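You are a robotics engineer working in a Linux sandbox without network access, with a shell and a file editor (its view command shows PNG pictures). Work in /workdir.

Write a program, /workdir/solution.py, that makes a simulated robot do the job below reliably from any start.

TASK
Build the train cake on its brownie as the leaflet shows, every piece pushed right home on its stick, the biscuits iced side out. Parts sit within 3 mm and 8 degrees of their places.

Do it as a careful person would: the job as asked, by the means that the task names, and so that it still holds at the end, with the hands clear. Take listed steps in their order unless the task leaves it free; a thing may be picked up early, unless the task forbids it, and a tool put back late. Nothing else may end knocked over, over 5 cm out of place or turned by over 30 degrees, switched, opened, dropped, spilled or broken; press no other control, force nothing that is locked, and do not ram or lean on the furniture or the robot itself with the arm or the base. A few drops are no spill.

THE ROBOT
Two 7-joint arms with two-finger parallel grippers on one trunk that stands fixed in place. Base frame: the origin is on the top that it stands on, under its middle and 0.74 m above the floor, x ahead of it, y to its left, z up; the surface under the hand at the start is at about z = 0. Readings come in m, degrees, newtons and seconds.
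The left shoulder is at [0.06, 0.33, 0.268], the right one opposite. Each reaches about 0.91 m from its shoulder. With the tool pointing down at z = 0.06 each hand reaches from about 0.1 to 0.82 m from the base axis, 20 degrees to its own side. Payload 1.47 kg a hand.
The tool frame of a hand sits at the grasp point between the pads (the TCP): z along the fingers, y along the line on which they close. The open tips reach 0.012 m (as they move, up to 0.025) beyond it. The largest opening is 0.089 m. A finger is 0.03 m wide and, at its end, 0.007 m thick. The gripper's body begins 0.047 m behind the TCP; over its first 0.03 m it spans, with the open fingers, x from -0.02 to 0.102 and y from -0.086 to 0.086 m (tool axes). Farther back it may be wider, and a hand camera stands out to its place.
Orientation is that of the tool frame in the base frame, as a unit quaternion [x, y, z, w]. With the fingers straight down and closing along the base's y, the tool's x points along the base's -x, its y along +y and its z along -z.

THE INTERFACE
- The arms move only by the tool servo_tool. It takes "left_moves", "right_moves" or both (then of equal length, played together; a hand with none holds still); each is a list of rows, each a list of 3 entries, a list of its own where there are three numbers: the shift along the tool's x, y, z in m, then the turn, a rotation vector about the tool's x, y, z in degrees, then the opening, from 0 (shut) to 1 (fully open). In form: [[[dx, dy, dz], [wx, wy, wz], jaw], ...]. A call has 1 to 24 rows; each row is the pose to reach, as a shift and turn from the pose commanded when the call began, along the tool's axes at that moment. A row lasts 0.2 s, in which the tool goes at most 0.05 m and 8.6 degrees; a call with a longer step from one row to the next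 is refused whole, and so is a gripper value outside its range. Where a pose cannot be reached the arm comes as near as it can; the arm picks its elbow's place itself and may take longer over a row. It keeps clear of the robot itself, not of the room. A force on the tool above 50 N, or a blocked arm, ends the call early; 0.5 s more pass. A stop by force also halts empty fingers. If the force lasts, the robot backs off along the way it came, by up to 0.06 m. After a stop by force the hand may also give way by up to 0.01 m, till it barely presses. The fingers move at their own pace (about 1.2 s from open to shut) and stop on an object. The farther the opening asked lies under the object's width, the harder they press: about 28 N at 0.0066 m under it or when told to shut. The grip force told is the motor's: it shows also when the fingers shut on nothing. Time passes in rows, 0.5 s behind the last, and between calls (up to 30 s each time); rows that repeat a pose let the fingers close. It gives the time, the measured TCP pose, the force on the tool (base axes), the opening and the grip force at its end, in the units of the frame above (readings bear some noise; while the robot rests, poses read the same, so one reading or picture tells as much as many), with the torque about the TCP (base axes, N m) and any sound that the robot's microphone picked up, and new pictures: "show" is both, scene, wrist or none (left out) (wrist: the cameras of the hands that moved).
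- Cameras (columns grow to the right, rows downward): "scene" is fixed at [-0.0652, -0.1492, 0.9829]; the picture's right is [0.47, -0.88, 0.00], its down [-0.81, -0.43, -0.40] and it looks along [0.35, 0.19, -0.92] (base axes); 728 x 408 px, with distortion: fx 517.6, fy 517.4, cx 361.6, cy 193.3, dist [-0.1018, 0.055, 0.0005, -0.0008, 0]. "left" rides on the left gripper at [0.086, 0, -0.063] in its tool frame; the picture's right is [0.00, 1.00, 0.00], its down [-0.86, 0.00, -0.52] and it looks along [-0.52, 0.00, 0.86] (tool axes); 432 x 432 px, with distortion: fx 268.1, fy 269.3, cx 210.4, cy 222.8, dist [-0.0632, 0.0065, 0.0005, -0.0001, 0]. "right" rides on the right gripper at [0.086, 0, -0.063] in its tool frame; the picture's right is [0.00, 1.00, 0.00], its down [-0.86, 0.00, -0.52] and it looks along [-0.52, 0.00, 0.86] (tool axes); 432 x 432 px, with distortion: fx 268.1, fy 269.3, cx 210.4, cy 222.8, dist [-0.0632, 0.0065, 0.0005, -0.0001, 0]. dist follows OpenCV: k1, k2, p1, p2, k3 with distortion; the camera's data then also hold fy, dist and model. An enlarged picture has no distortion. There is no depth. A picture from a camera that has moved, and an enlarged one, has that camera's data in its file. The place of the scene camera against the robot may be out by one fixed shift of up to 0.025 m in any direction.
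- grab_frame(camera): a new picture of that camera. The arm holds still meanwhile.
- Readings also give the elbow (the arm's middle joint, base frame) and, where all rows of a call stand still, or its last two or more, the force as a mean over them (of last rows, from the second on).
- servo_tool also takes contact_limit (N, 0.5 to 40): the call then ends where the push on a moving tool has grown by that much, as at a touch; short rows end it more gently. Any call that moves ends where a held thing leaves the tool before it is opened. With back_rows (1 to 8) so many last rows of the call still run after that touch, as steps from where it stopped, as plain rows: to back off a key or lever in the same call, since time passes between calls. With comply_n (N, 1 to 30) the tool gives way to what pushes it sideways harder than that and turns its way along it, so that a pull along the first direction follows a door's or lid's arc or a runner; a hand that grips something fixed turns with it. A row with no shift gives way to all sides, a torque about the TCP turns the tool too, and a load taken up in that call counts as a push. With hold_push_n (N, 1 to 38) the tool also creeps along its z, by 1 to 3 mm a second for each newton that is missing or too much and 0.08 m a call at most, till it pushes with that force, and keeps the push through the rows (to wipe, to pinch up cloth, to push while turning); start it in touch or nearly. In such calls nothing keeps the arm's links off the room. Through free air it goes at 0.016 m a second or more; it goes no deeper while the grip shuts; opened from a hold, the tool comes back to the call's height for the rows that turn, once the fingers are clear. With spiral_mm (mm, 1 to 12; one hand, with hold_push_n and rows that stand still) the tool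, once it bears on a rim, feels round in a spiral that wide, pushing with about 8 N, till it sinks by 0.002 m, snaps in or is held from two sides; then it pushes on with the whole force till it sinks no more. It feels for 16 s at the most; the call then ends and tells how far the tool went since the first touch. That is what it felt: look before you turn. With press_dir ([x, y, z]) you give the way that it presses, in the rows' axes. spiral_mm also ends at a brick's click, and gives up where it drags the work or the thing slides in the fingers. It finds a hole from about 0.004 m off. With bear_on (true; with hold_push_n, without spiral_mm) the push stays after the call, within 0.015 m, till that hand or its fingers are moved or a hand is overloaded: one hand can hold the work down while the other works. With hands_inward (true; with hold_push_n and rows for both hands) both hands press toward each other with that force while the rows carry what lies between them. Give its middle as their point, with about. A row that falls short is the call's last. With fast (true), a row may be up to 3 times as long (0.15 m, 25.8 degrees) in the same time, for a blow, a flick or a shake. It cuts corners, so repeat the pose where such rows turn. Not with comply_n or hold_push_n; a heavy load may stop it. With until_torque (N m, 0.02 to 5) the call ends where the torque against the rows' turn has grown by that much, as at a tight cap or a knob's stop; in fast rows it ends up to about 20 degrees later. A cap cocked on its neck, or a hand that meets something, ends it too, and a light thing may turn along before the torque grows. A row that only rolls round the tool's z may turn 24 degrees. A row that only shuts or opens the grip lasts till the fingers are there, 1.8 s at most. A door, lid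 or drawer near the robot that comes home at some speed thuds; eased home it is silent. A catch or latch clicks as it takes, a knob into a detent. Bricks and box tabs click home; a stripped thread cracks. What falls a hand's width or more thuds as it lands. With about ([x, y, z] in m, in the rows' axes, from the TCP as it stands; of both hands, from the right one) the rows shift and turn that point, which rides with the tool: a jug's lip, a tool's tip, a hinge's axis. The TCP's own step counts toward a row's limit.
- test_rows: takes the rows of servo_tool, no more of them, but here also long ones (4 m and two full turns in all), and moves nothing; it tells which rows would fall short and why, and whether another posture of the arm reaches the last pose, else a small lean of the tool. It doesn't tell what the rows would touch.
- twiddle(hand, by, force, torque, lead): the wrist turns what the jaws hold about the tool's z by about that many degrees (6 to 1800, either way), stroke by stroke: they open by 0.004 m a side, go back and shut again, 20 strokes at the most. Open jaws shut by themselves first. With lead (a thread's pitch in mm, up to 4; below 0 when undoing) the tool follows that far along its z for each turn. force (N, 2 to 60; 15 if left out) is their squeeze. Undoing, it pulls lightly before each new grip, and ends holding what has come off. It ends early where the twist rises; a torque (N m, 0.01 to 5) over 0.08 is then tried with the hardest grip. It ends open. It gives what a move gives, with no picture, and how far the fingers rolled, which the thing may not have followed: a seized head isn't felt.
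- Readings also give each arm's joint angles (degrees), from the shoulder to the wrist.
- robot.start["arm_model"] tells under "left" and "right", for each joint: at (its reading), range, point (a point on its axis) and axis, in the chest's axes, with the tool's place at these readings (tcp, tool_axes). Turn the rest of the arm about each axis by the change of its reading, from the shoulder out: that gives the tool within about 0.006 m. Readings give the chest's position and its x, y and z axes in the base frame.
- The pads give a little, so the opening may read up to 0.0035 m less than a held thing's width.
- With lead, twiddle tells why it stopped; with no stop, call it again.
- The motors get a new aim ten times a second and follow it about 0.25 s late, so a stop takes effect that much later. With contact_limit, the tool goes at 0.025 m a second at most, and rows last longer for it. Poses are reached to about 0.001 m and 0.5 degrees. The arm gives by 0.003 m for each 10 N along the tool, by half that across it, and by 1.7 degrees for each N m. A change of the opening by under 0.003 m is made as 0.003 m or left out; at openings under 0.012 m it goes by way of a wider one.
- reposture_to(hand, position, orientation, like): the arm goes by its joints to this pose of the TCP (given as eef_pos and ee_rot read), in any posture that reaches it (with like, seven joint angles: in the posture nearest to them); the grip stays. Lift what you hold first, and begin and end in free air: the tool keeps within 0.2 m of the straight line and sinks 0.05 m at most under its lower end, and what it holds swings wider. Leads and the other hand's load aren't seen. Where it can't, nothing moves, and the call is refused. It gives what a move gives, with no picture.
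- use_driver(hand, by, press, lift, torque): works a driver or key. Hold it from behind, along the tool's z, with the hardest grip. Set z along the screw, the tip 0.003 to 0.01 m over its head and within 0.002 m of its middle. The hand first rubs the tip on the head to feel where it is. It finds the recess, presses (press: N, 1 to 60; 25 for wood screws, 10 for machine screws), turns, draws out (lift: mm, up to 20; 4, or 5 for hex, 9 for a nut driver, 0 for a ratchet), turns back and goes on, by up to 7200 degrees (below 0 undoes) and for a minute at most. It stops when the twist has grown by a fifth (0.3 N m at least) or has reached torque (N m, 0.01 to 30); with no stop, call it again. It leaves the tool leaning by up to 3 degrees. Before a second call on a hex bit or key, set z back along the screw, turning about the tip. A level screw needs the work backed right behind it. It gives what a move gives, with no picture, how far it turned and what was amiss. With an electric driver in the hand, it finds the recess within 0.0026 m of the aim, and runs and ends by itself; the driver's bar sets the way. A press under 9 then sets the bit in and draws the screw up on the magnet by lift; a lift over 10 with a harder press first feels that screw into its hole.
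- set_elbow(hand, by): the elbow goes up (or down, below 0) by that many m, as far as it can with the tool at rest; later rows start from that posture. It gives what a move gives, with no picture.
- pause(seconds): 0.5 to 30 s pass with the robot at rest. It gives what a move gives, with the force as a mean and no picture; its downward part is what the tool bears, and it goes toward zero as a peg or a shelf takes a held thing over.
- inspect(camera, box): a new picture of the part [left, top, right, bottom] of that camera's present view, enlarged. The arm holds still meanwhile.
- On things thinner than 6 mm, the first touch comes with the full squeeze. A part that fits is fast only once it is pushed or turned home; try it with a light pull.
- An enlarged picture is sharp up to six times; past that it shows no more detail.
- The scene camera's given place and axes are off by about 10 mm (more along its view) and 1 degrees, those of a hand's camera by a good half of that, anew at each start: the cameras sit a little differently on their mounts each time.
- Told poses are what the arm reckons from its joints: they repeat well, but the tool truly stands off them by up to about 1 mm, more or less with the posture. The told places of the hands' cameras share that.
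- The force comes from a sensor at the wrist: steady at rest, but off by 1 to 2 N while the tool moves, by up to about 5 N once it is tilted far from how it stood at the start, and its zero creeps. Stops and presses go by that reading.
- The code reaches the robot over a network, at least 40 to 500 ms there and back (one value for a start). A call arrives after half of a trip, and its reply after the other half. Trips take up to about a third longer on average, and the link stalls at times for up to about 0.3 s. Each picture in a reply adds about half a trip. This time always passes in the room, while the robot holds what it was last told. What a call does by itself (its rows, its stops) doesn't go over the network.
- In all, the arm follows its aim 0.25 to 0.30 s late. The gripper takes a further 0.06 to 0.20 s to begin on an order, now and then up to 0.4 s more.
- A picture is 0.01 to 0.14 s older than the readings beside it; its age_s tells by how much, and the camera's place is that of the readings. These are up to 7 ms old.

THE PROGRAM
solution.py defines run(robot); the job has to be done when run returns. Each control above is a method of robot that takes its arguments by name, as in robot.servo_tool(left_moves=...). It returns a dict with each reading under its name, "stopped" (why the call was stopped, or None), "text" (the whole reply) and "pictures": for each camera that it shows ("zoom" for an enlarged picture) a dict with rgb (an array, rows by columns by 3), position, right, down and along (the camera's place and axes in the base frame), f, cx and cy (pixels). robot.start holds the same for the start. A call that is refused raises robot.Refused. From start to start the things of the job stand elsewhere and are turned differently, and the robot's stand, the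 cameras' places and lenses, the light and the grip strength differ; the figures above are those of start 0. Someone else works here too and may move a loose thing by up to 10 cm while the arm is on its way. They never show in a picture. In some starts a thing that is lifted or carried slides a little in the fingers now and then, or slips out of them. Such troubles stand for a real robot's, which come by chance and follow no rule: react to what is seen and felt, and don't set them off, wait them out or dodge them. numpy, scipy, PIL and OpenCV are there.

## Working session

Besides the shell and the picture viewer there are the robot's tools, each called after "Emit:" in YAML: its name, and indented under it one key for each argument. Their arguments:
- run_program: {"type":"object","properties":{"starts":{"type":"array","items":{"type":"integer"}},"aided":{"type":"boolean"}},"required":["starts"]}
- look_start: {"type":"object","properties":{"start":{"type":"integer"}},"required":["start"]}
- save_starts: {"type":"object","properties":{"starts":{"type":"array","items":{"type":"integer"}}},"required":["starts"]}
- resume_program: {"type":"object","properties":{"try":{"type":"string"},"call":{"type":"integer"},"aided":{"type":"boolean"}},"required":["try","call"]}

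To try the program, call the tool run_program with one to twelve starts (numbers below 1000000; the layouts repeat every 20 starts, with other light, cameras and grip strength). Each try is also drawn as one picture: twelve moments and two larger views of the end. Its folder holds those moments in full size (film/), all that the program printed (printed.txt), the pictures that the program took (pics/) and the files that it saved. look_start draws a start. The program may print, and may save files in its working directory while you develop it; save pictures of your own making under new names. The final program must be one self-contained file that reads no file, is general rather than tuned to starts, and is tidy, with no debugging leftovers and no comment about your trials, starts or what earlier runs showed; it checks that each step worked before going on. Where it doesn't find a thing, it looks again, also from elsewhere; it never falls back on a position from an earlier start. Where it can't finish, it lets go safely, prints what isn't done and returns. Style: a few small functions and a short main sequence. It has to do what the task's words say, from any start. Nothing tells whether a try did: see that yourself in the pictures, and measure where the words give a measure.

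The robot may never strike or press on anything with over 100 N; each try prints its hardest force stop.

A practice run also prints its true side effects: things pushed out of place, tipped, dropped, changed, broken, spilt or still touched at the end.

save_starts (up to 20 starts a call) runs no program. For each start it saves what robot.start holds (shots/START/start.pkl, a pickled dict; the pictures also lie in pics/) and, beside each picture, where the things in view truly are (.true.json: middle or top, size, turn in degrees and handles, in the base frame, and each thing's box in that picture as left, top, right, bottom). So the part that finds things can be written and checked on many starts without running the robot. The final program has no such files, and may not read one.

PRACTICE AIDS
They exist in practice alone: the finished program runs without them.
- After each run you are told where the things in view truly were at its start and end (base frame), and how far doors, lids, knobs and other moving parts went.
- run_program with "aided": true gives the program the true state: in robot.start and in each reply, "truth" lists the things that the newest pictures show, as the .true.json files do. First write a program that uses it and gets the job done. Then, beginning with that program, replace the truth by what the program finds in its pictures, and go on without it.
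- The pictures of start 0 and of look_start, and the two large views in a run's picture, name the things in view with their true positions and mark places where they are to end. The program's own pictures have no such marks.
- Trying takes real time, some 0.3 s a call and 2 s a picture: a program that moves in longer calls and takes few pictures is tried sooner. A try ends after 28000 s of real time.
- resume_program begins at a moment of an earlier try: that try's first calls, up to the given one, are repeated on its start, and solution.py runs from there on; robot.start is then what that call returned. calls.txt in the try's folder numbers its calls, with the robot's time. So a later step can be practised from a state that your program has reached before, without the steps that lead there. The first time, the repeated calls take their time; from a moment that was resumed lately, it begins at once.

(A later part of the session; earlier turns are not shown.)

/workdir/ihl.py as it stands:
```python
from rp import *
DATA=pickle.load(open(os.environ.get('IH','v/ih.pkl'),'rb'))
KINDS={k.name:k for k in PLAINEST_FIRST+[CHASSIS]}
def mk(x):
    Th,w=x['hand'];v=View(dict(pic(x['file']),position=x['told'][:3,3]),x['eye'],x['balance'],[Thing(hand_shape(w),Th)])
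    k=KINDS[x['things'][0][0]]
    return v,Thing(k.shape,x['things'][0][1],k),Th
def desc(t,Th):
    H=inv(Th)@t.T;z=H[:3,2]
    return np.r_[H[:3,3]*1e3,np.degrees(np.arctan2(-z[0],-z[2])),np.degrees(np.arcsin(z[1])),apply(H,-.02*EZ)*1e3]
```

```bash
cd /workdir && cat src/e_scene.py src/f_plan.py debug.py; cat x_grip.py; cat m.py dg.py; ls
```

```text
# ---------------------------------------------------------------- what stands where

SURE, CLEAR = 0.42, 0.6  # the merits from which a find is believed, and from which no better one is looked for


def clearance(poses, bulk, things, enough=0.03, fatal=0):
    """How near (m, between fatal and enough) the bulk comes to the table and the things at these tool poses."""
    poses, (points, margins) = np.array(poses), bulk
    points = (points @ poses[:, :3, :3].transpose(0, 2, 1) + poses[:, None, :3, 3]).reshape(-1, 3)
    margins = np.tile(margins, len(poses))
    least, squares = min(enough, (points[:, 2] - margins).min()), (points * points).sum(1)
    for thing in things:
        shape, centre = thing.shape, thing.centre
        near = np.flatnonzero(squares - 2 * points @ centre + centre @ centre < (shape.radius + margins + least) ** 2)
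        local = apply(inv(thing.T), points[near])
        inside = (abs(local - shape.centre) - (shape.high - shape.low) / 2).max(1) < margins[near] + least
        if least > fatal and inside.any():
            least = min(least, (shape.distance(local[inside]) - margins[near[inside]]).min())
    return least


class Scene:
    """The two arms and all things on the table. The train is the brownie, followed by the pieces on it."""

    def __init__(self, robot):
        self.arms = [Arm(robot, 'left'), Arm(robot, 'right')]
        self.fixed, self.loose, self.train = [Thing(stand_shape(), LEVEL)], [], []

    def others(self, *but):
        but += tuple(arm.load for arm in self.arms)
        return [thing for thing in self.train + self.loose + self.fixed if thing not in but]

    def holder(self, piece):
        return next((arm for arm in self.arms if arm.load is piece), None)

    def put(self, thing, T):
        """Notes a thing's place; the brownie takes its pieces along."""
        for piece in self.train[1:] if thing.kind is CHASSIS else []:
            piece.T = T @ inv(thing.T) @ piece.T
        thing.T = T

    def accept(self, thing, found, views):
        """Notes a find. A thing with a front is set the right way round, by the views and by what was known there."""
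        T, front = found.T, thing.kind.front
        if front is not None:
            same = (T[:3, :3] @ front) @ (thing.T[:3, :3] @ front) * (apart(T, thing.T)[0] < 15 * MM)
            evidence = min(thing.evidence, 0.35) * same + right_way_round(found, views, self.others(thing))
            note('    evidence', thing.evidence, same, evidence)
            T, thing.evidence = T @ thing.kind.flips[int(evidence < 0)], abs(evidence)
        self.put(thing, T)

    def way(self, arm, T):
        """A way for the hand to a pose, high enough to pass over everything."""
        bulk = arm.bulk()
        for height in (0.19, 0.22, 0.25, 0.28, 0.31, 0.34, 0.37):
            way = arm.route(arm.aim, T, height)
            lowest = min(apply(pose_, bulk[0])[:, 2].min() for pose_ in way[:-1])
            if lowest > 0.168 and clearance(way[1:-2], bulk, self.fixed[1:]) > 0.02:
                break
        return way

    def make_room(self, arm=None):
        """Parks all other arms."""
        for other in self.arms:
            if other is not arm and apart(other.aim, other.parking)[0] > 0.05:
                other.move(*self.way(other, other.parking))

    def rise(self, arm):
        """Lifts a hand over everything, slanting outward if the robot's own body is in the way."""
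        for x, y in ((0, 0), (70, 0), (0, 70 * arm.sign), (70, 70 * arm.sign)):
            T = shift(x, y, max(0, 200 - arm.aim[2, 3] / MM)) @ arm.aim
            clear = x == y == 0 or clearance(between(arm.aim, T, 0.02), arm.bulk(), self.others()) > 0
            if clear and arm.reaches([T]):
                return arm.move(T)

    def reaches(self, arm, *poses):
        self.make_room(arm)
        if arm.reaches(self.way(arm, poses[0]) + list(poses[1:])):
            return True
        arm.refused.append(poses[-1])
        return False

    def travel(self, arm, T):
        self.make_room(arm)
        arm.move(*self.way(arm, T))

    def glance(self, arm, target, azimuth, tilt, distance):
        """A view of the target from as near to that viewpoint as the arm gets."""
        with contextlib.suppress(Trouble):
            self.travel(arm, arm.viewpoint(np.array(target), arm.sign * azimuth, tilt, distance))
        return arm.look()

    def circle(self, target, distance, count, thing=None):
        """Brings a hand to a few viewpoints round the target, well apart, and yields its arm at each."""
        arms = [arm for arm in self.arms if arm.load] or sorted(self.arms, key=lambda arm: -arm.sign * target[1])
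        taken, others = [], self.others(thing) if thing else []
        for arm in arms:
            poses = np.array([arm.viewpoint(target, azimuth, tilt, distance)
                              for azimuth in range(0, 360, 20) for tilt in (18, 0)])
            for strain, T in sorted(zip(arm.strain(poses) + [0, 3] * 18, poses), key=lambda option: option[0]):
                eye = (T @ arm.mount)[:3, 3]
                ray = (target - eye)[None]
                if (len(taken) < count and strain < np.inf and all(unit(ray) @ other < 0.72 for other in taken)
                        and all(other.cast(eye, ray)[0] > 0.93 for other in others)
                        and clearance([T, lifted(T, 0.05)], arm.bulk(), self.others()) > 0.02 and self.reaches(arm, T)):
                    taken.append(unit(ray)[0])
                    self.travel(arm, T)
                    yield arm
            if len(taken) > 1:
                break

    def sweep(self):
        """Views of the whole table."""
        return [arm.look() for y in (0.42, 0.15, -0.15, -0.42) for x in (0.24, 0.45)
                for arm in self.circle(np.array([x, y, 0.02]), 0.37, 2)]

    def calibrate(self, arm):
        """Finds the brownie, and from several views of it how the camera truly sits on the hand."""
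        for y in (0, 0.08, -0.08, 0.18, -0.18, 0):
            views = [self.glance(arm, [0.29, y, 0], 0, 5, 0.4)]
            brownie, merit = search_brownie(views, [])
            if merit < SURE:
                continue
            target = brownie.centre * [1, 1, 0.4]
            views += [self.glance(arm, target, *angles, 0.32) for angles in ((-100, 5), (-45, -35), (10, 20), (75, 5))]
            brownie, _ = fit(brownie, views, [], (20, 20, 2, 0.5, 0.5, 10), (10, 8, 6, 4, 3), calibrate=True)
            brownie = brownie.at(upright(refine(brownie, views, [])[0].T))
            brownie, quality = fit(brownie, views, [], (20, 20, 2, 0.5, 0.5, 10), (3, 2, 1.5, 1, 0.7), calibrate=True)
            note('calibrated', arm.side, quality, brownie, (inv(views[0].told) @ views[0].T)[:3, 3] * 1e3)
            if quality > 0.5:
                arm.eye, self.train = inv(views[0].told) @ views[0].T, [brownie]
                return views
        raise Trouble('the brownie is not to be seen')

    def survey(self, kinds):
        """Finds the brownie, the leaflet, the boards and all pieces."""
        views = []
        for arm in self.arms:
            views += self.calibrate(arm)
            views += [self.glance(arm, [x, arm.sign * y, 0], azimuth, 14, 0.37) for x, y, azimuth in
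                      ((0.27, 0.19, 0), (0.38, 0.29, -90), (0.33, 0.36, -15), (0.38, 0.27, 80))]
        leaflet, merit = search(LEAFLET, views, self.others())
        if merit < 0.33:
            views += [self.glance(self.arms[1], [0.48, y, 0.05], -20, -45, 0.4) for y in (0, -0.2)]
            leaflet, merit = search(LEAFLET, views, self.others())
        if merit > 0.33:
            sheet = Thing(leaflet_shape(), leaflet.T)
            self.fixed.append(fit(sheet, views, self.others(), (10, 10, 2, 1, 1, 5), (12, 8, 5, 3, 2, 1))[0])
        note('leaflet', merit, leaflet)
        swept = False
        for kind in sorted(kinds, key=PLAINEST_FIRST.index):
            piece, merit = search(kind, views, self.others())
            if merit < SURE and not swept:
                views, swept = views + self.sweep(), True
                piece, merit = search(kind, views, self.others())
            note('found', kind.name, merit, piece)
            if piece is None:
                raise Trouble(f'no {kind.name} is to be seen')
            self.accept(piece, piece, facing(views, piece.centre, 8))
            if kind is LARGE:
                board, quality = find_board(piece, views, self.others() + [piece])
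                self.fixed += [board] * int(quality > 0.25)
                note('board', quality, board)
            self.loose.append(piece)

    def recheck(self, thing, views):
        """Corrects a thing's place from the views; tells whether it is there."""
        others = self.others(thing)
        found, merit = refine(thing, views, others)
        if merit < CLEAR and thing.kind is not CHASSIS:
            found, merit = max((found, merit), search(thing.kind, views, others, thing.heart[:2], (0.04, 0.04), CLEAR),
                               key=lambda find: find[1])
        note('  recheck', thing.kind.name, merit, found, thing)
        there = merit > SURE and not found.overlaps([other for other in self.loose if other is not thing])
        if there:
            self.accept(thing, found, views)
        return there

    def locate(self, thing):
        """Looks at a thing from nearby. If it is gone, looks round its last place, then over the whole table.

        Returns wide views of its surroundings.
        """
        phantoms, brownie = [], thing.kind is CHASSIS
        for attempt in range(4):
            pairs = [(arm.look(), arm.look(thing)) for arm in self.circle(thing.centre, 0.33 if brownie else 0.25, 2 + attempt // 2, thing)]
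            if self.recheck(thing, [close for _, close in pairs]):
                if thing.kind.front is not None and thing.evidence < 0.2:
                    self.accept(thing, thing, [arm.look(thing) for arm in self.circle(thing.centre, 0.25, 5, thing)])
                return [wide for wide, _ in pairs]
            phantoms += [thing.at(thing.T)] * (attempt > 0)
            others, middle = self.others(thing, *self.train * brownie) + phantoms, thing.centre
            views = self.sweep() if attempt == 1 else [arm.look() for arm in self.circle(middle, 0.38, 3)]
            found, merit = (search_brownie(views, others) if brownie else search(thing.kind, views, others)
                            if attempt == 1 else search(thing.kind, views, others, middle[:2], (0.18, 0.18)))
            note('  search', thing.kind.name, merit, found)
            if merit > 0.3:
                self.accept(thing, found, views)
        raise Trouble(f'the {thing.kind.name} is not to be seen')

    def confirm(self, thing, view):
        """A thing's place, slightly corrected from one view. Raises Moved if it should show there and doesn't."""
        others = self.others(thing)
        shown = view.shows(thing.points, others)
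        if shown.mean() < 0.4 and shown.sum() < 300:
            return thing.T
        found, quality = fit(thing, [view], others, (1.5, 1.5, 1, 1.5, 1.5, 2), (4, 3, 2, 1.2, 0.7))
        note('  confirm', thing.kind.name, quality, found, thing)
        if quality < 0.3 or apart(found.T, thing.T)[0] > 5 * MM:
            dump(view, [found], others)
            raise Moved(f'the {thing.kind.name} has been moved')
        return found.T

    def locate_with_neighbours(self, piece):
        """Locates a piece, and any thing that should show near it but has been moved."""
        views = self.locate(piece)
        for thing in self.train[:1] + self.loose:
            view = max(views, key=lambda view: view.shows(thing.points[::7], self.others(thing)).mean())
            try:
                if np.linalg.norm(thing.centre - piece.centre) < thing.shape.radius + 0.2:
                    self.confirm(thing, view)
            except Moved:
                self.locate(thing)


# ---------------------------------------------------------------- choosing how to hold a piece

Plan = collections.namedtuple('Plan', 'arm grasp places')


class Stop:
    """Where a piece is taken or left: poses that are equally good, and the straight way out along an axis.

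    The fingers open there by gap (mm), and may reach under the piece by so many mm. A piece that is in the hand
    already has its grasp, and is allowed some slack.
    """

    def __init__(self, scene, piece, places, gap, under, axis=EZ, travel=0):
        holder = scene.holder(piece)
        self.arms, self.slack = ([holder], 2 * MM) if holder else (scene.arms, 0)
        self.grasps = [Grasp(inv(holder.held), holder.width, 0)] if holder else piece.kind.grasps
        self.piece, self.places, self.obstacles = piece, np.array(places), scene.others(piece)
        self.gap, self.axis, self.travel = gap * MM, axis, travel * MM
        self.poses = self.places @ np.array([grasp.T for grasp in self.grasps])[:, None]
        self.crowds = np.full(self.poses.shape[:2], -1.0)
        floors = (self.places[:, 2, :3] @ piece.at(LEVEL).points.T).min(1) - under * MM + self.places[:, 2, 3]
        tips = np.array([[[x, y * grasp.width / MM, finger_reach(grasp.width / MM)] for x in (-15, 15) for y in (-0.5, 0.5)]
                         for grasp in self.grasps]) * MM
        lowest = np.einsum('gpi,gti->gpt', self.poses[..., 2, :3], tips).min(2) + self.poses[..., 2, 3]
        self.crowds[lowest < floors - self.slack] = np.inf

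    def path(self, T):
        """The tool's poses: clear of the stick with the piece, clear of the piece without it, and at the place."""
        return pose(self.axis * (self.travel + 5 * MM)) @ T, T @ shift(0, 0, -45), T

    def crowding(self, g, p):
        """A cost for how near the hand comes to other things on its ways in and out; infinite if it touches."""
        out, back, T = self.path(self.poses[g, p])
        width = self.grasps[g].width
        empty, shut = hand_points(width + self.gap), hand_points(width - 2 * MM * self.piece.kind.soft)
        sliding = [T @ shift(0, 0, -mm) for mm in (9, 18, 30)]
        if not self.slack and clearance([T] + sliding, empty, [self.piece.at(self.places[p])], enough=MM) <= 0:
            return np.inf
        least = np.inf
        for bulk, poses in ((empty, [T]), (shut, [T]), (empty, sliding + [lifted(back, h) for h in (0, 0.04, 0.1)]),
                            (shut, [lifted(out, h) for h in (0, 0.012, 0.03, 0.06, 0.11)])):
            least = min(least, clearance(poses, bulk, self.obstacles, enough=8 * MM, fatal=-self.slack))
            if least < -self.slack:
                return np.inf
        return 3 * np.exp(-least / (1.5 * MM)) + 8 * self.blind(T, self.places[p])

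    def blind(self, T, place):
        """Whether other things hide from the camera the hole that a piece's own stick goes into."""
        eye, hole = apply(T, CAMERA), apply(place, self.travel * EZ + np.array([[15, 0, -16], [-15, 0, -16]]) * MM)
        return self.piece.kind.pegged and self.travel > 0 and any(
            thing.cast(eye, hole - eye)[0].min() < 1 for thing in self.obstacles)


def choose(scene, *stops):
    """The easiest arm and grasp that serve at all stops, with the piece's place at each; None if there is none."""
    arms, grasps_ = stops[0].arms, stops[0].grasps
    base, reached, strains = np.array([grasp.cost for grasp in grasps_]), set(), None
    for _ in range(7000):
        strains = strains or [np.array([arm.strain(stop.poses) for arm in arms]) for stop in stops]
        costs = [strain + np.maximum(stop.crowds, 0) for strain, stop in zip(strains, stops)]
        totals = base + sum(cost.min(2) for cost in costs)
        a, g = np.unravel_index(totals.argmin(), totals.shape)
        if totals[a, g] == np.inf:
            break
        picks = [(stop, cost[a, g].argmin()) for stop, cost in zip(stops, costs)]
        unseen = [(stop, p) for stop, p in picks if stop.crowds[g, p] < 0]
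        untried = [(stop, p) for stop, p in picks if (a, g, stop, p) not in reached]
        if unseen:
            stop, p = unseen[-1]
            stop.crowds[g, p] = stop.crowding(g, p)
        elif untried:
            stop, p = untried[-1]
            out, back, T = stop.path(stop.poses[g, p])
            if scene.reaches(arms[a], lifted(out, 0.03), out, back, T):
                reached.add((a, g, stop, p))
            else:
                note('  refused', arms[a].side, T)
                strains = None
        else:
            note('plan', arms[a].side, totals[a, g], 'grasp', base[g], 'strain', [s[a, g, p] for s, (_, p) in zip(strains, picks)],
                 'crowd', [stop.crowds[g, p] for stop, p in picks], 'checks', _, *[stop.poses[g, p] for stop, p in picks])
            return Plan(arms[a], grasps_[g], [stop.places[p] for stop, p in picks])
    note('no plan', len(stops), _)
    return None


def taking(scene, piece):
    return Stop(scene, piece, piece.kind.alike(piece.T), 11, 0)


def seating(scene, piece, step, short=0):
    """The piece on its stick, so many mm short of its seat."""
    seat = step.base(scene).T @ step.seat @ shift(0, 0, short)
    return Stop(scene, piece, piece.kind.alike(seat), 6, 30, seat[:3, 2], step.travel - short)


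def roomy_spots(scene, piece):
    """Three new level spots for a piece, on the boards or the bare table, with much room round them."""
    def room(free):
        return cv2.distanceTransform(np.pad(free, 1).astype(np.uint8), cv2.DIST_L2, 5)[1:-1, 1:-1] * step

    step, eye, spots = 5 * MM, np.array([0.35, 0, 50]), [piece.centre]
    floor = np.stack(np.meshgrid(np.arange(0.2, 0.56, step), np.arange(-0.52, 0.52, step), [0]), -1)[:, :, 0]
    depths = [thing.cast(eye, floor.reshape(-1, 3) - eye)[0] for thing in scene.others(piece)]
    heights = np.maximum(1 - np.min(depths, axis=0), 0).reshape(floor.shape[:2]) * eye[2]
    floor[..., 2] = (heights > 4 * MM) * 8 * MM
    level = np.maximum(room(heights < 4 * MM), room(abs(heights - 8 * MM) < 3 * MM)) > piece.shape.radius
    clear = np.minimum(room(heights < 11 * MM), 0.08)
    lane = np.where(floor[..., 1] > 0, np.roll(clear, -20, 0), np.roll(clear, 20, 0))  # for a hand that leans outward
    merit = level * (clear + piece.kind.pegged * np.minimum(lane, clear)) - 0.06 * np.linalg.norm(floor - piece.centre, axis=2)
    for _ in range(3):
        merit[np.linalg.norm(floor - spots[-1], axis=2) < 0.05] = -1
        spots.append(floor.reshape(-1, 3)[merit.argmax()])
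    return spots[1:]


def laying(scene, piece, rest, yaws):
    """The piece just above a roomy spot, to rest there in that way, at one of the yaws (90 is outward)."""
    rest = pose([0, 0, 6 * MM - piece.at(rest).points[:, 2].min()] - piece.at(rest).centre * [1, 1, 0]) @ rest
    places = [T for spot in roomy_spots(scene, piece) for yaw in yaws
              for T in piece.kind.alike(pose(spot) @ turn(EZ, np.sign(spot[1] + 1e-9) * yaw) @ rest, 180)]
    return Stop(scene, piece, places, 6, 6)


def choose_laying(scene, piece, *before):
    """A plan that ends with the piece laid down: in its usual way and with its top outward, if it can be."""
    ways = itertools.product(piece.kind.rests, ([90], [60, 120], [-90, -60, -120]))
    return next(filter(None, (choose(scene, *before, laying(scene, piece, *way)) for way in ways)), None)




# ---------------------------------------------------------------- development only
import time as _time, pickle as _pickle
_D = {}
_N = [0]; _T0 = _time.time(); _LOG = open('log.txt', 'w')


def _fmt(x, previous):
    if isinstance(x, Thing):
        if isinstance(previous, Thing):
            return 'd' + _fmt(pose((previous.T - x.T)[:3, 3], previous.T[:3, :3] @ inv(x.T[:3, :3])), None)
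        return '@' + _fmt(x.centre * 1e3, None)
    if isinstance(x, np.ndarray) and x.shape == (4, 4):
        if x[2, 2] < -0.2:
            return '<%s az %.0f lean %.0f to %.0f>' % (_fmt(x[:3, 3] * 1e3, None), np.degrees(np.arctan2(x[1, 0], x[0, 0])), np.degrees(np.arccos(min(1, -x[2, 2]))), np.degrees(np.arctan2(-x[1, 2], -x[0, 2])))
        return '<%s %s>' % (_fmt(x[:3, 3] * 1e3, None), _fmt(np.degrees(rotvec(x[:3, :3])), None))
    if isinstance(x, (np.ndarray, list)) and np.ndim(x): return '[' + ' '.join('%.1f' % v for v in x) + ']'
    if isinstance(x, (float, np.floating, np.ndarray)): return '%.2f' % x
    return str(x)


def note(*items, level=1):
    print('%4.0f' % (_time.time() - _T0), *[_fmt(x, p) for x, p in zip(items, (None,) + items)], file=_LOG, flush=True)


def dump(view, things, others=()):
    im = np.clip((view.tone / 16) ** 2 - 6, 0, 255).astype(np.uint8).copy()
    for t in things:
        for u, v in view.project(visible_edges(t, view, others)[0]):
            cv2.circle(im, (int(u * 16), int(v * 16)), 12, (0, 255, 255), -1, cv2.LINE_AA, 4)
    _N[0] += 1
    tag = lambda t: (t.kind.name if t.kind else None, t.T)
    _D[_N[0]] = dict(told=view.told, T=view.T, f=view.f, hand=(view.hand[0].T, view.hand[0].shape.boxes[0][0][1] * 2), load=[tag(t) for t in view.hand[1:]], things=[tag(t) for t in things], others=[tag(t) for t in others], eye=inv(view.told) @ view.T, balance=view.balance)
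    _pickle.dump(_D, open('dumps.pkl', 'wb'))
    cv2.imwrite('d%03d.jpg' % _N[0], im[..., ::-1]); print('     (d%03d)' % _N[0], file=_LOG)
cv2.setNumThreads(1)
try:
    import threadpoolctl; threadpoolctl.threadpool_limits(1)
except Exception as _e:
    import os as _os; print('threads', _os.environ.get('OMP_NUM_THREADS'), _os.environ.get('OPENBLAS_NUM_THREADS'), file=_LOG)

_init = View.__init__
def _init2(self, picture, eye, balance, hand):
    _init(self, picture, eye, balance, hand); self.balance = balance
View.__init__ = _init2

_run = run
def run(robot):
    try:
        _run(robot)
    except Exception:
        import traceback; print(traceback.format_exc(), file=_LOG, flush=True); print('CRASH, see log')

def run(robot):
    import random
    scene = Scene(robot)
    scene.survey([BOILER, CAB, LARGE, LARGE])
    rnd = random.Random(1)
    def sample(arm):
        return '%.1f/%.1f' % (arm.get('opening') * 1e3, arm.get('grasp_force'))
    def trial(arm, piece, width):
        home = arm.aim
        for name, asks in PROTOCOL:
            for k in range(5):
                arm.set_jaw(width + 11 * MM)
                arm.move(pose([0, 0, rnd.uniform(0, 1.5) * MM]) @ home @ shift(rnd.uniform(-1.5, 1.5), rnd.uniform(-1, 1), 0))
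                out = []
                for under in asks:
                    t = arm.read['time']; arm.set_jaw(width - under * MM); out.append('[%.1f] %.1fs %s' % (width / MM - under, arm.read['time'] - t, sample(arm)))
                    if under > 0:
                        for _ in range(2):
                            arm.rest(); out.append(sample(arm))
                note('EXP', piece.kind.name, arm.side, name, *out)
        arm.set_jaw(width + 11 * MM)
        raise Trouble('next')
    global grip
    grip = trial
    PROTOCOL = [('a', [5]), ('b', [7]), ('c', [-2, 7]), ('d', [9]), ('e', [3.4, 6.6])]
    for kind in (CAB, BOILER):
        piece = next(t for t in scene.loose if t.kind is kind)
        scene.locate(piece)
        if plan := choose(scene, taking(scene, piece)):
            piece.T = plan.places[0]
            with contextlib.suppress(Trouble):
                take(scene, plan.arm, piece, plan.grasp)
import sys,cv2,numpy as np
d=sys.argv[1];ids=sys.argv[2:]
ims=[cv2.resize(cv2.imread(f'runs/{d}/d{int(i):03d}.jpg'),(500,500)) for i in ids]
for im,i in zip(ims,ids): cv2.putText(im,i,(5,25),0,.8,(0,0,255),2)
c=min(3,len(ims))
while len(ims)%c: ims.append(ims[0]*0)
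cv2.imwrite('v/m.jpg',np.vstack([np.hstack(ims[i:i+c]) for i in range(0,len(ims),c)]))
import sys,glob,re
for f in sorted(glob.glob(f'runs/{sys.argv[1]}_start*/log.txt'),key=lambda f:int(re.search(r'start(\d+)',f)[1])):
    L=open(f).read().split('\n');step='';out=[];last=None;cnt=0
    for l in L:
        t=l[5:].strip()
        if t.startswith('====='): step=' '.join(t.split()[1:-2])
        w=t.split()
        bad=t.startswith(('TROUBLE','search','neighbour','refused','touched','no plan'))
        if t.startswith('found') and float(re.search(r'(\d\.\d+)',t)[1])<.47: bad=True
        if t.startswith('calibrated') and float(w[2])<.65: bad=True
        if t.startswith('seated'):
            q=float(re.search(r'(\d\.\d+)',t)[1]);z=float(re.search(r'<\[([^\]]*)\]',t)[1].split()[2])
            bad=q<.42 or abs(z)>1.45
        if t.startswith('in hand'):
            m=re.search(r'd<\[([^\]]*)\] \[([^\]]*)\]',t);bad=float(w[2])<.55 or max(abs(float(x)) for x in m[1].split())>2.6 or max(abs(float(x)) for x in m[2].split())>6
        if t.startswith('recheck'): bad=float(re.search(r'(\d\.\d+)',t)[1])<.47
        if t.startswith(('confirm','base')): bad=float(re.search(r'(\d\.\d+)',t)[1])<.45
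        if t.startswith('felt to'): bad=float(w[2])>1.6 and float(w[2])!=14
        if bad:
            key=(step,t[:14])
            if key==last: cnt+=1;continue
            if cnt: out[-1]+=' x%d'%(cnt+1)
            last=key;cnt=0;out.append('  %s|%s| %s'%(l[:4],step[:12],t[:105]))
    print(f[5:-8],L[-2][:4],len(out));print('\n'.join(out[:int(sys.argv[2]) if len(sys.argv)>2 else 12]))
__pycache__
build.sh
ch.pkl
ch2.pkl
debug.py
dev.py
dev_collect.py
dg.py
ed.py
eyes.pkl
geo.py
gr.py
ih.py
ih2.py
ihall.py
ihl.py
lib0.py
lib1.py
lib2.py
m.py
m2.py
m3.py
m4.py
m5.py
measure.py
mont.py
parts0.py
pics
rp.py
runs
shots
solution.py
src
st.py
start0
t1.py
t10.py
t11.py
t12.py
t13.py
t14.py
t15.py
t16.py
t17.py
t18.py
t19.py
t2.py
t20.py
t21.py
t22.py
t23.py
t24.py
t25.py
t26.py
t27.py
t28.py
t29.py
t3.py
t30.py
t31.py
t32.py
t33.py
t34.py
t35.py
t36.py
t37.py
t3s.py
t4.py
t5.py
t6.py
t7.py
t8.py
t9.py
v
x1.py
x2.py
x20.py
x3.py
x4.py
x5.py
x6.py
x_funnel.py
x_grip.py
x_stuck.py
xbuild.sh
xlib.py
```

```bash
cd /workdir; cat ihall.py t34.py; ls runs | tail -50 | tr '\n' ' '
```

```text
"""collect in-hand views of gumdrop/funnel"""
from rp import *
out=[]
for d in sorted(glob.glob('runs/03[457]_start*')):
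    if not os.path.exists(d+'/dumps.pkl') or d[5:8] in('027','028','029','031','032','033'): continue
    D=pickle.load(open(d+'/dumps.pkl','rb'));L=open(d+'/log.txt').read().split('\n')
    J=[(f,json.load(open(f))) for f in sorted(glob.glob(d+'/pics/*zoom.json'),key=lambda f:int(os.path.basename(f).split('_')[0]))]
    k=0;seq=0;n0=len(out)
    for i,l in enumerate(L):
        if '  grip' in l: seq+=1
        m=re.match(r'\s+\(d(\d+)\)',l)
        if not m: continue
        n=int(m[1]);x=D.get(n)
        if x is None or 'eye' not in x: continue
        hit=[j for j in range(k,len(J)) if abs(J[j][1]['f']-x['f'])<.01 and np.abs(np.array(J[j][1]['position'])-x['told'][:3,3]).max()<(1e-6 if d[5:8]<'037' else 2.5e-3) and np.abs(np.array(J[j][1]['along'])-x['told'][:3,2]).max()<3e-4]
        if not hit: continue
        k=hit[0]+0
        if 'in hand' in L[i-1]:
            out.append(dict(run=d[5:],n=n,seq=seq,file=J[k][0][:-5]+'.png',line=L[i-1],prev=L[i-2],**x))
    print(d,len(out)-n0)
pickle.dump(out,open('v/ihall.pkl','wb'))
"""replay in-hand sequences of any kind; prints change from the grip's prior"""
from ihl import *
import functools
@functools.lru_cache
def dumps(run): return pickle.load(open(f'runs/{run}/dumps.pkl','rb'))
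def others_of(x):
    D=dumps(x['run'])
    for n in (x['n']+1,x['n']-1,x['n']-2,x['n']-3):
        if n in D and D[n]['others']:
            return [Thing(KINDS[k].shape,T,KINDS[k]) for k,T in D[n]['others']+D[n]['things'] if k in KINDS and np.linalg.norm(T[:3,3]-x['things'][0][1][:3,3])>.01 and (k!=x['things'][0][0] or n>x['n'])]
    return []
class FakeArm:
    def gripping(s): return True
    def get(s,n): return s.opening if n=='opening' else 0
    def look(s,p): return s.view
class FakeScene:
    def others(s): return s.o
LOG=[]
def note(*a): LOG.append(a)
dump=lambda *a:None
import dev;dev.note=note;dev.dump=dump
arm,scene,last=FakeArm(),FakeScene(),None;ims=[]
which=sys.argv[1];show_=[int(a) for a in sys.argv[2:]]
rows=[];jumps=[];oldj=[]
for i,x in enumerate(DATA):
    if not x['things'][0][0].startswith(which): continue
    v,t,Th=mk(x)
    if x['run']<'037':
        b=np.mean([y['told'][:3,3]-apply(y['hand'][0],CAMERA) for y in dumps(x['run']).values() if np.allclose(y['eye'],x['eye'])],0);v.T=pose(-b)@v.T;t.T=pose(-b)@t.T
    arm.view,arm.T,arm.opening,scene.o=v,Th,x['hand'][1],others_of(x)
    H=inv(Th)@t.T
    if (x['run'],x['seq'])!=last:
        last=x['run'],x['seq'];d=np.array(re.findall(r'-?\d+\.\d',x['line'].split('d<')[1])[:6],float)
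        arm.held=pose(H[:3,3]-d[:3]*MM,Rotation.from_rotvec(-np.radians(d[3:])).as_matrix()@H[:3,:3]);H0=arm.held.copy()
        arm.load=t.at(Th@arm.held);arm.width=min(t.kind.grasps,key=lambda g:abs(g.width-arm.opening-.003*t.kind.soft)).width
        rows.append(['%-12s g%3.0f'%(x['run'],np.degrees(np.arctan2(-Th[2,0],-Th[2,2]))),0]);prev=oldprev=H0
    try: sight_load(scene,arm)
    except Trouble as e: rows[-1][0]+=' | %d lost'%i;continue
    dn=(arm.held-H0)[:3,3]*1e3;do=(H-H0)[:3,3]*1e3;a=np.degrees(rotvec(arm.held[:3,:3]@H0[:3,:3].T))[1]
    jumps.append(apart(arm.held,prev)[0]*1e3);oldj.append(apart(H,oldprev)[0]*1e3);prev,oldprev=arm.held,H
    rows[-1][0]+=' | %4d %.2f %4.1f %4.1f %3.0f (%4.1f %4.1f)'%(i,LOG[-1][1],dn[0],dn[2],a,do[0],do[2]);rows[-1][1]=max(rows[-1][1],np.linalg.norm(dn),np.linalg.norm(do),abs(a)/3)
    if i in show_:
        im=overlay(v,[arm.load],others=scene.o)[...,::-1];im=cv2.resize(im,(500,500));cv2.putText(im,str(i),(5,25),0,.8,(0,0,255),2);ims.append(im)
for r,m in rows:
    if m>float(os.environ.get('TH',2.2)) or 'lost' in r: print(r)
print(len(rows),'seqs; jump percentiles 50/80/95 new',np.percentile(jumps,[50,80,95]),'old',np.percentile(oldj,[50,80,95]))
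if ims:
    while len(ims)%3: ims.append(ims[0]*0)
    cv2.imwrite('v/m.jpg',np.vstack([np.hstack(ims[i:i+3]) for i in range(0,len(ims),3)]))
034_start33 034_start34 034_start35 034_start36 034_start37 034_start38 034_start39 034_start46 034_start48 034_start49 035_start40 035_start41 035_start42 035_start43 035_start44 035_start47 035_start54 035_start55 035_start57 035_start65 035_start68 035_start69 036_start37 036_start46 036_start48 036_start54 037_start50 037_start51 037_start52 037_start53 037_start56 037_start58 037_start59 037_start63 037_start74 037_start77 037_start88 037_start89 038_start51 038_start54 038_start58 038_start60 038_start61 038_start62 038_start63 038_start64 038_start66 038_start67 038_start74 038_start77 
```

```bash
cd /workdir && grep -h "EXP boiler" runs/036_start*/log.txt | cut -c6-200 | awk '{$1="";$2="";print}' | head -100
```

```text
  left a [49.0] 1.4s 49.6/1.3 49.6/1.5 49.6/1.6
  left a [49.0] 1.4s 49.1/2.4 49.1/1.9 49.1/1.6
  left a [49.0] 1.6s 49.6/1.4 49.6/1.0 49.6/1.9
  left a [49.0] 1.6s 49.1/1.4 49.1/2.1 49.1/1.8
  left a [49.0] 1.5s 49.6/2.0 49.6/1.4 49.6/1.5
  left b [47.0] 1.8s 47.3/2.3 47.3/3.0 47.3/2.8
  left b [47.0] 1.6s 47.9/2.1 47.9/2.3 47.9/2.2
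  left b [47.0] 1.4s 47.9/2.6 47.9/2.3 47.9/2.8
  left b [47.0] 1.5s 47.9/1.9 47.9/2.9 47.9/3.0
  left b [47.0] 1.5s 47.6/3.0 47.6/2.5 47.6/2.3
  left c [56.0] 1.4s 55.6/0.2 [47.0] 1.5s 47.6/2.8 47.6/2.6 47.6/2.6
  left c [56.0] 1.3s 56.4/0.0 [47.0] 1.4s 47.6/2.8 47.6/2.7 47.6/2.9
  left c [56.0] 1.4s 56.4/0.1 [47.0] 1.7s 44.0/16.2 45.6/0.1 47.6/2.3
  left c [56.0] 1.2s 56.4/0.0 [47.0] 1.5s 47.3/2.8 47.3/1.9 47.3/1.7
  left c [56.0] 1.2s 55.9/0.0 [47.0] 1.5s 47.9/1.7 47.9/2.4 47.9/2.0
  left d [45.0] 1.5s 46.1/3.0 46.1/2.9 46.1/3.1
  left d [45.0] 1.6s 46.1/2.8 46.4/3.5 46.4/3.2
  left d [45.0] 1.7s 46.4/3.0 46.4/2.6 46.4/2.7
  left d [45.0] 1.6s 46.4/3.1 46.4/3.0 46.4/2.7
  left d [45.0] 2.2s 44.4/0.1 45.6/4.1 45.6/4.2
  left e [50.6] 1.5s 50.8/0.4 50.8/0.8 50.8/0.5 [47.4] 1.3s 47.6/2.5 47.6/2.0 47.6/2.2
  left e [50.6] 1.5s 50.8/0.6 50.8/0.7 50.8/0.7 [47.4] 1.5s 47.6/1.6 47.6/1.5 47.6/2.6
  left e [50.6] 1.4s 50.8/0.6 50.8/1.2 50.8/0.5 [47.4] 1.4s 47.6/1.9 47.6/1.9 47.6/2.3
  left e [50.6] 1.4s 50.8/0.0 50.8/0.5 50.8/0.6 [47.4] 1.3s 47.6/2.1 47.6/2.2 47.6/2.1
  left e [50.6] 1.4s 50.8/0.8 50.8/0.3 50.8/0.1 [47.4] 1.2s 47.6/2.3 47.6/1.8 47.6/2.0
  left a [49.0] 1.5s 47.6/3.1 47.6/2.7 47.6/3.2
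  left a [49.0] 1.6s 47.9/3.3 47.9/2.7 47.9/2.9
  left a [49.0] 1.5s 49.7/2.2 49.7/1.4 49.7/1.5
  left a [49.0] 1.3s 49.7/1.8 49.7/2.2 49.7/2.0
  left a [49.0] 1.5s 47.9/2.9 47.9/2.7 47.9/2.8
  left b [47.0] 1.5s 47.9/2.7 47.9/2.9 47.9/3.3
  left b [47.0] 1.5s 46.5/4.8 46.5/5.3 46.5/4.7
  left b [47.0] 2.0s 50.8/0.0 56.7/0.3 46.5/3.5
  left b [47.0] 1.5s 45.8/3.9 45.8/3.6 45.8/4.0
  left b [47.0] 1.3s 47.6/2.5 47.6/1.5 47.6/1.8
  left c [56.0] 1.3s 56.3/0.1 [47.0] 1.4s 45.5/3.8 45.5/3.5 45.5/3.9
  left c [56.0] 1.2s 56.3/0.0 [47.0] 1.3s 47.6/2.0 47.6/1.7 47.6/2.2
  left c [56.0] 1.0s 56.3/0.0 [47.0] 1.3s 45.5/3.0 45.5/3.3 45.5/3.8
  left c [56.0] 1.3s 56.3/0.0 [47.0] 1.4s 45.5/3.6 45.5/3.6 45.5/3.6
  left c [56.0] 1.1s 56.3/0.0 [47.0] 1.3s 45.5/3.3 45.5/4.6 45.5/4.8
  left d [45.0] 1.9s 49.3/2.5 47.3/10.1 44.1/4.5
  left d [45.0] 1.5s 45.8/2.8 45.8/3.0 45.8/2.6
  left d [45.0] 1.3s 45.8/2.7 45.8/2.2 45.8/2.7
  left d [45.0] 1.2s 45.8/2.3 45.8/2.9 45.8/3.2
  left d [45.0] 1.5s 45.8/2.6 45.8/2.7 45.8/2.6
  left e [50.6] 1.2s 50.8/0.2 50.8/0.0 50.8/0.2 [47.4] 1.7s 47.6/1.0 47.6/2.0 47.6/0.9
  left e [50.6] 1.2s 50.8/0.7 50.8/0.1 50.8/0.5 [47.4] 1.6s 47.3/1.7 47.3/2.3 47.3/1.8
  left e [50.6] 1.3s 50.8/0.1 50.8/0.6 50.8/0.3 [47.4] 1.3s 45.8/2.6 45.8/2.0 45.8/2.2
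  left e [50.6] 1.4s 50.8/0.5 50.8/0.4 50.8/0.5 [47.4] 1.7s 50.0/4.5 47.9/1.0 47.9/0.9
  left e [50.6] 1.2s 50.8/0.6 50.8/0.6 50.8/0.0 [47.4] 1.4s 47.6/1.1 47.6/1.3 47.6/1.4
  left a [49.0] 1.2s 50.0/1.4 50.0/1.8 50.0/2.0
  left a [49.0] 1.4s 50.0/2.2 50.0/1.9 50.0/2.0
  left a [49.0] 1.3s 50.0/2.1 50.0/1.2 50.0/1.9
  left a [49.0] 1.2s 49.6/1.7 49.6/2.0 49.6/2.1
  left a [49.0] 1.2s 49.6/2.9 49.6/1.9 49.6/1.6
  left b [47.0] 1.4s 44.9/15.0 47.6/2.0 47.6/3.1
  left b [47.0] 1.2s 47.9/3.4 47.9/2.6 47.9/2.6
  left b [47.0] 1.5s 48.5/2.5 48.5/2.7 48.5/2.7
  left b [47.0] 1.2s 47.3/4.1 49.1/7.8 50.0/0.1
  left b [47.0] 1.7s 47.9/0.1 47.3/2.0 51.2/2.8
  left c [56.0] 1.2s 55.9/0.1 [47.0] 1.2s 48.5/2.7 48.5/3.0 48.5/2.4
  left c [56.0] 1.2s 55.9/0.1 [47.0] 1.2s 46.4/9.4 48.5/5.8 49.6/1.1
  left c [56.0] 1.4s 56.4/0.1 [47.0] 1.2s 46.4/4.6 46.4/4.3 46.4/4.4
  left c [56.0] 1.2s 56.4/0.4 [47.0] 1.7s 44.9/0.1 47.6/2.8 50.0/6.4
  left c [56.0] 1.0s 56.4/0.1 [47.0] 1.2s 46.4/4.1 46.4/4.1 46.4/4.6
  left d [45.0] 1.8s 46.4/4.3 46.4/4.9 46.4/4.7
  left d [45.0] 1.7s 46.1/4.5 46.4/4.4 46.4/4.5
  left d [45.0] 2.0s 46.4/4.2 46.4/4.7 46.4/4.4
  left d [45.0] 1.7s 46.1/7.1 46.7/6.1 46.4/4.1
  left d [45.0] 1.8s 46.4/2.5 46.1/5.2 46.4/4.4
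  left e [50.6] 1.0s 50.8/1.6 50.3/1.3 50.3/1.3 [47.4] 1.5s 50.0/0.0 47.6/2.3 47.6/2.4
  left e [50.6] 1.2s 51.2/1.4 51.2/0.9 51.2/1.1 [47.4] 1.0s 46.1/12.3 48.8/4.7 55.9/0.5
  left e [50.6] 1.2s 51.2/1.0 51.2/0.7 51.2/0.5 [47.4] 1.0s 45.6/14.3 47.9/4.3 50.0/5.7
  left e [50.6] 1.2s 50.8/1.1 50.8/1.0 50.8/0.9 [47.4] 1.6s 56.8/0.0 48.8/1.7 48.8/1.7
  left e [50.6] 1.2s 50.8/0.9 50.8/1.1 50.8/0.5 [47.4] 1.9s 54.1/0.9 46.1/0.1 48.5/2.2
  left a [49.0] 1.5s 49.6/2.0 49.6/2.0 49.6/2.0
  left a [49.0] 1.5s 49.3/1.3 49.3/2.2 49.3/1.1
  left a [49.0] 2.2s 48.0/2.5 48.4/2.5 48.4/2.9
  left a [49.0] 1.5s 49.6/1.6 49.6/1.7 49.6/1.5
  left a [49.0] 2.2s 49.9/6.1 48.7/1.6 48.7/1.6
  left b [47.0] 1.7s 47.7/2.8 47.7/2.7 47.7/2.7
  left b [47.0] 1.8s 47.7/2.5 47.7/2.9 47.7/2.6
  left b [47.0] 1.7s 47.7/2.9 47.7/2.4 47.7/2.6
  left b [47.0] 1.7s 47.7/1.9 47.7/2.7 47.7/2.6
  left b [47.0] 1.7s 47.7/2.2 47.7/2.8 47.7/2.8
  left c [56.0] 1.3s 56.4/0.1 [47.0] 1.5s 47.7/2.8 47.7/2.0 47.7/3.0
  left c [56.0] 1.3s 56.4/0.1 [47.0] 1.5s 47.7/2.6 47.7/2.9 47.7/3.2
  left c [56.0] 1.5s 55.5/0.0 [47.0] 1.5s 47.7/2.6 47.7/2.5 47.7/2.4
  left c [56.0] 1.4s 56.4/0.1 [47.0] 1.5s 47.7/2.3 47.7/2.3 47.7/2.7
  left c [56.0] 1.5s 56.4/0.1 [47.0] 1.5s 47.7/2.7 47.7/2.4 47.7/2.5
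  left d [45.0] 2.6s 46.5/5.9 45.3/2.9 45.3/2.8
  left d [45.0] 1.6s 44.0/3.2 44.0/3.6 44.0/3.2
  left d [45.0] 1.7s 45.9/2.4 45.9/2.3 45.9/1.2
  left d [45.0] 1.5s 45.6/2.7 45.9/2.1 45.9/2.2
  left d [45.0] 1.7s 45.6/2.0 45.6/2.3 45.6/2.1
  left e [50.6] 1.5s 50.8/0.8 50.8/0.7 50.8/0.7 [47.4] 1.5s 46.5/1.3 46.5/2.0 46.5/1.5
  left e [50.6] 1.3s 50.5/0.5 50.5/0.6 50.5/0.9 [47.4] 1.3s 46.5/1.7 46.5/2.2 46.5/2.0
  left e [50.6] 1.5s 50.5/0.1 50.5/0.6 50.5/0.1 [47.4] 1.5s 46.5/2.0 46.5/1.8 46.5/2.5
  left e [50.6] 1.6s 51.2/0.0 51.2/0.1 51.2/0.3 [47.4] 1.6s 47.7/0.8 47.7/1.3 47.7/1.3
  left e [50.6] 1.5s 50.8/0.9 50.8/0.3 50.8/0.1 [47.4] 1.3s 46.5/1.5 46.5/2.3 46.5/1.5
```

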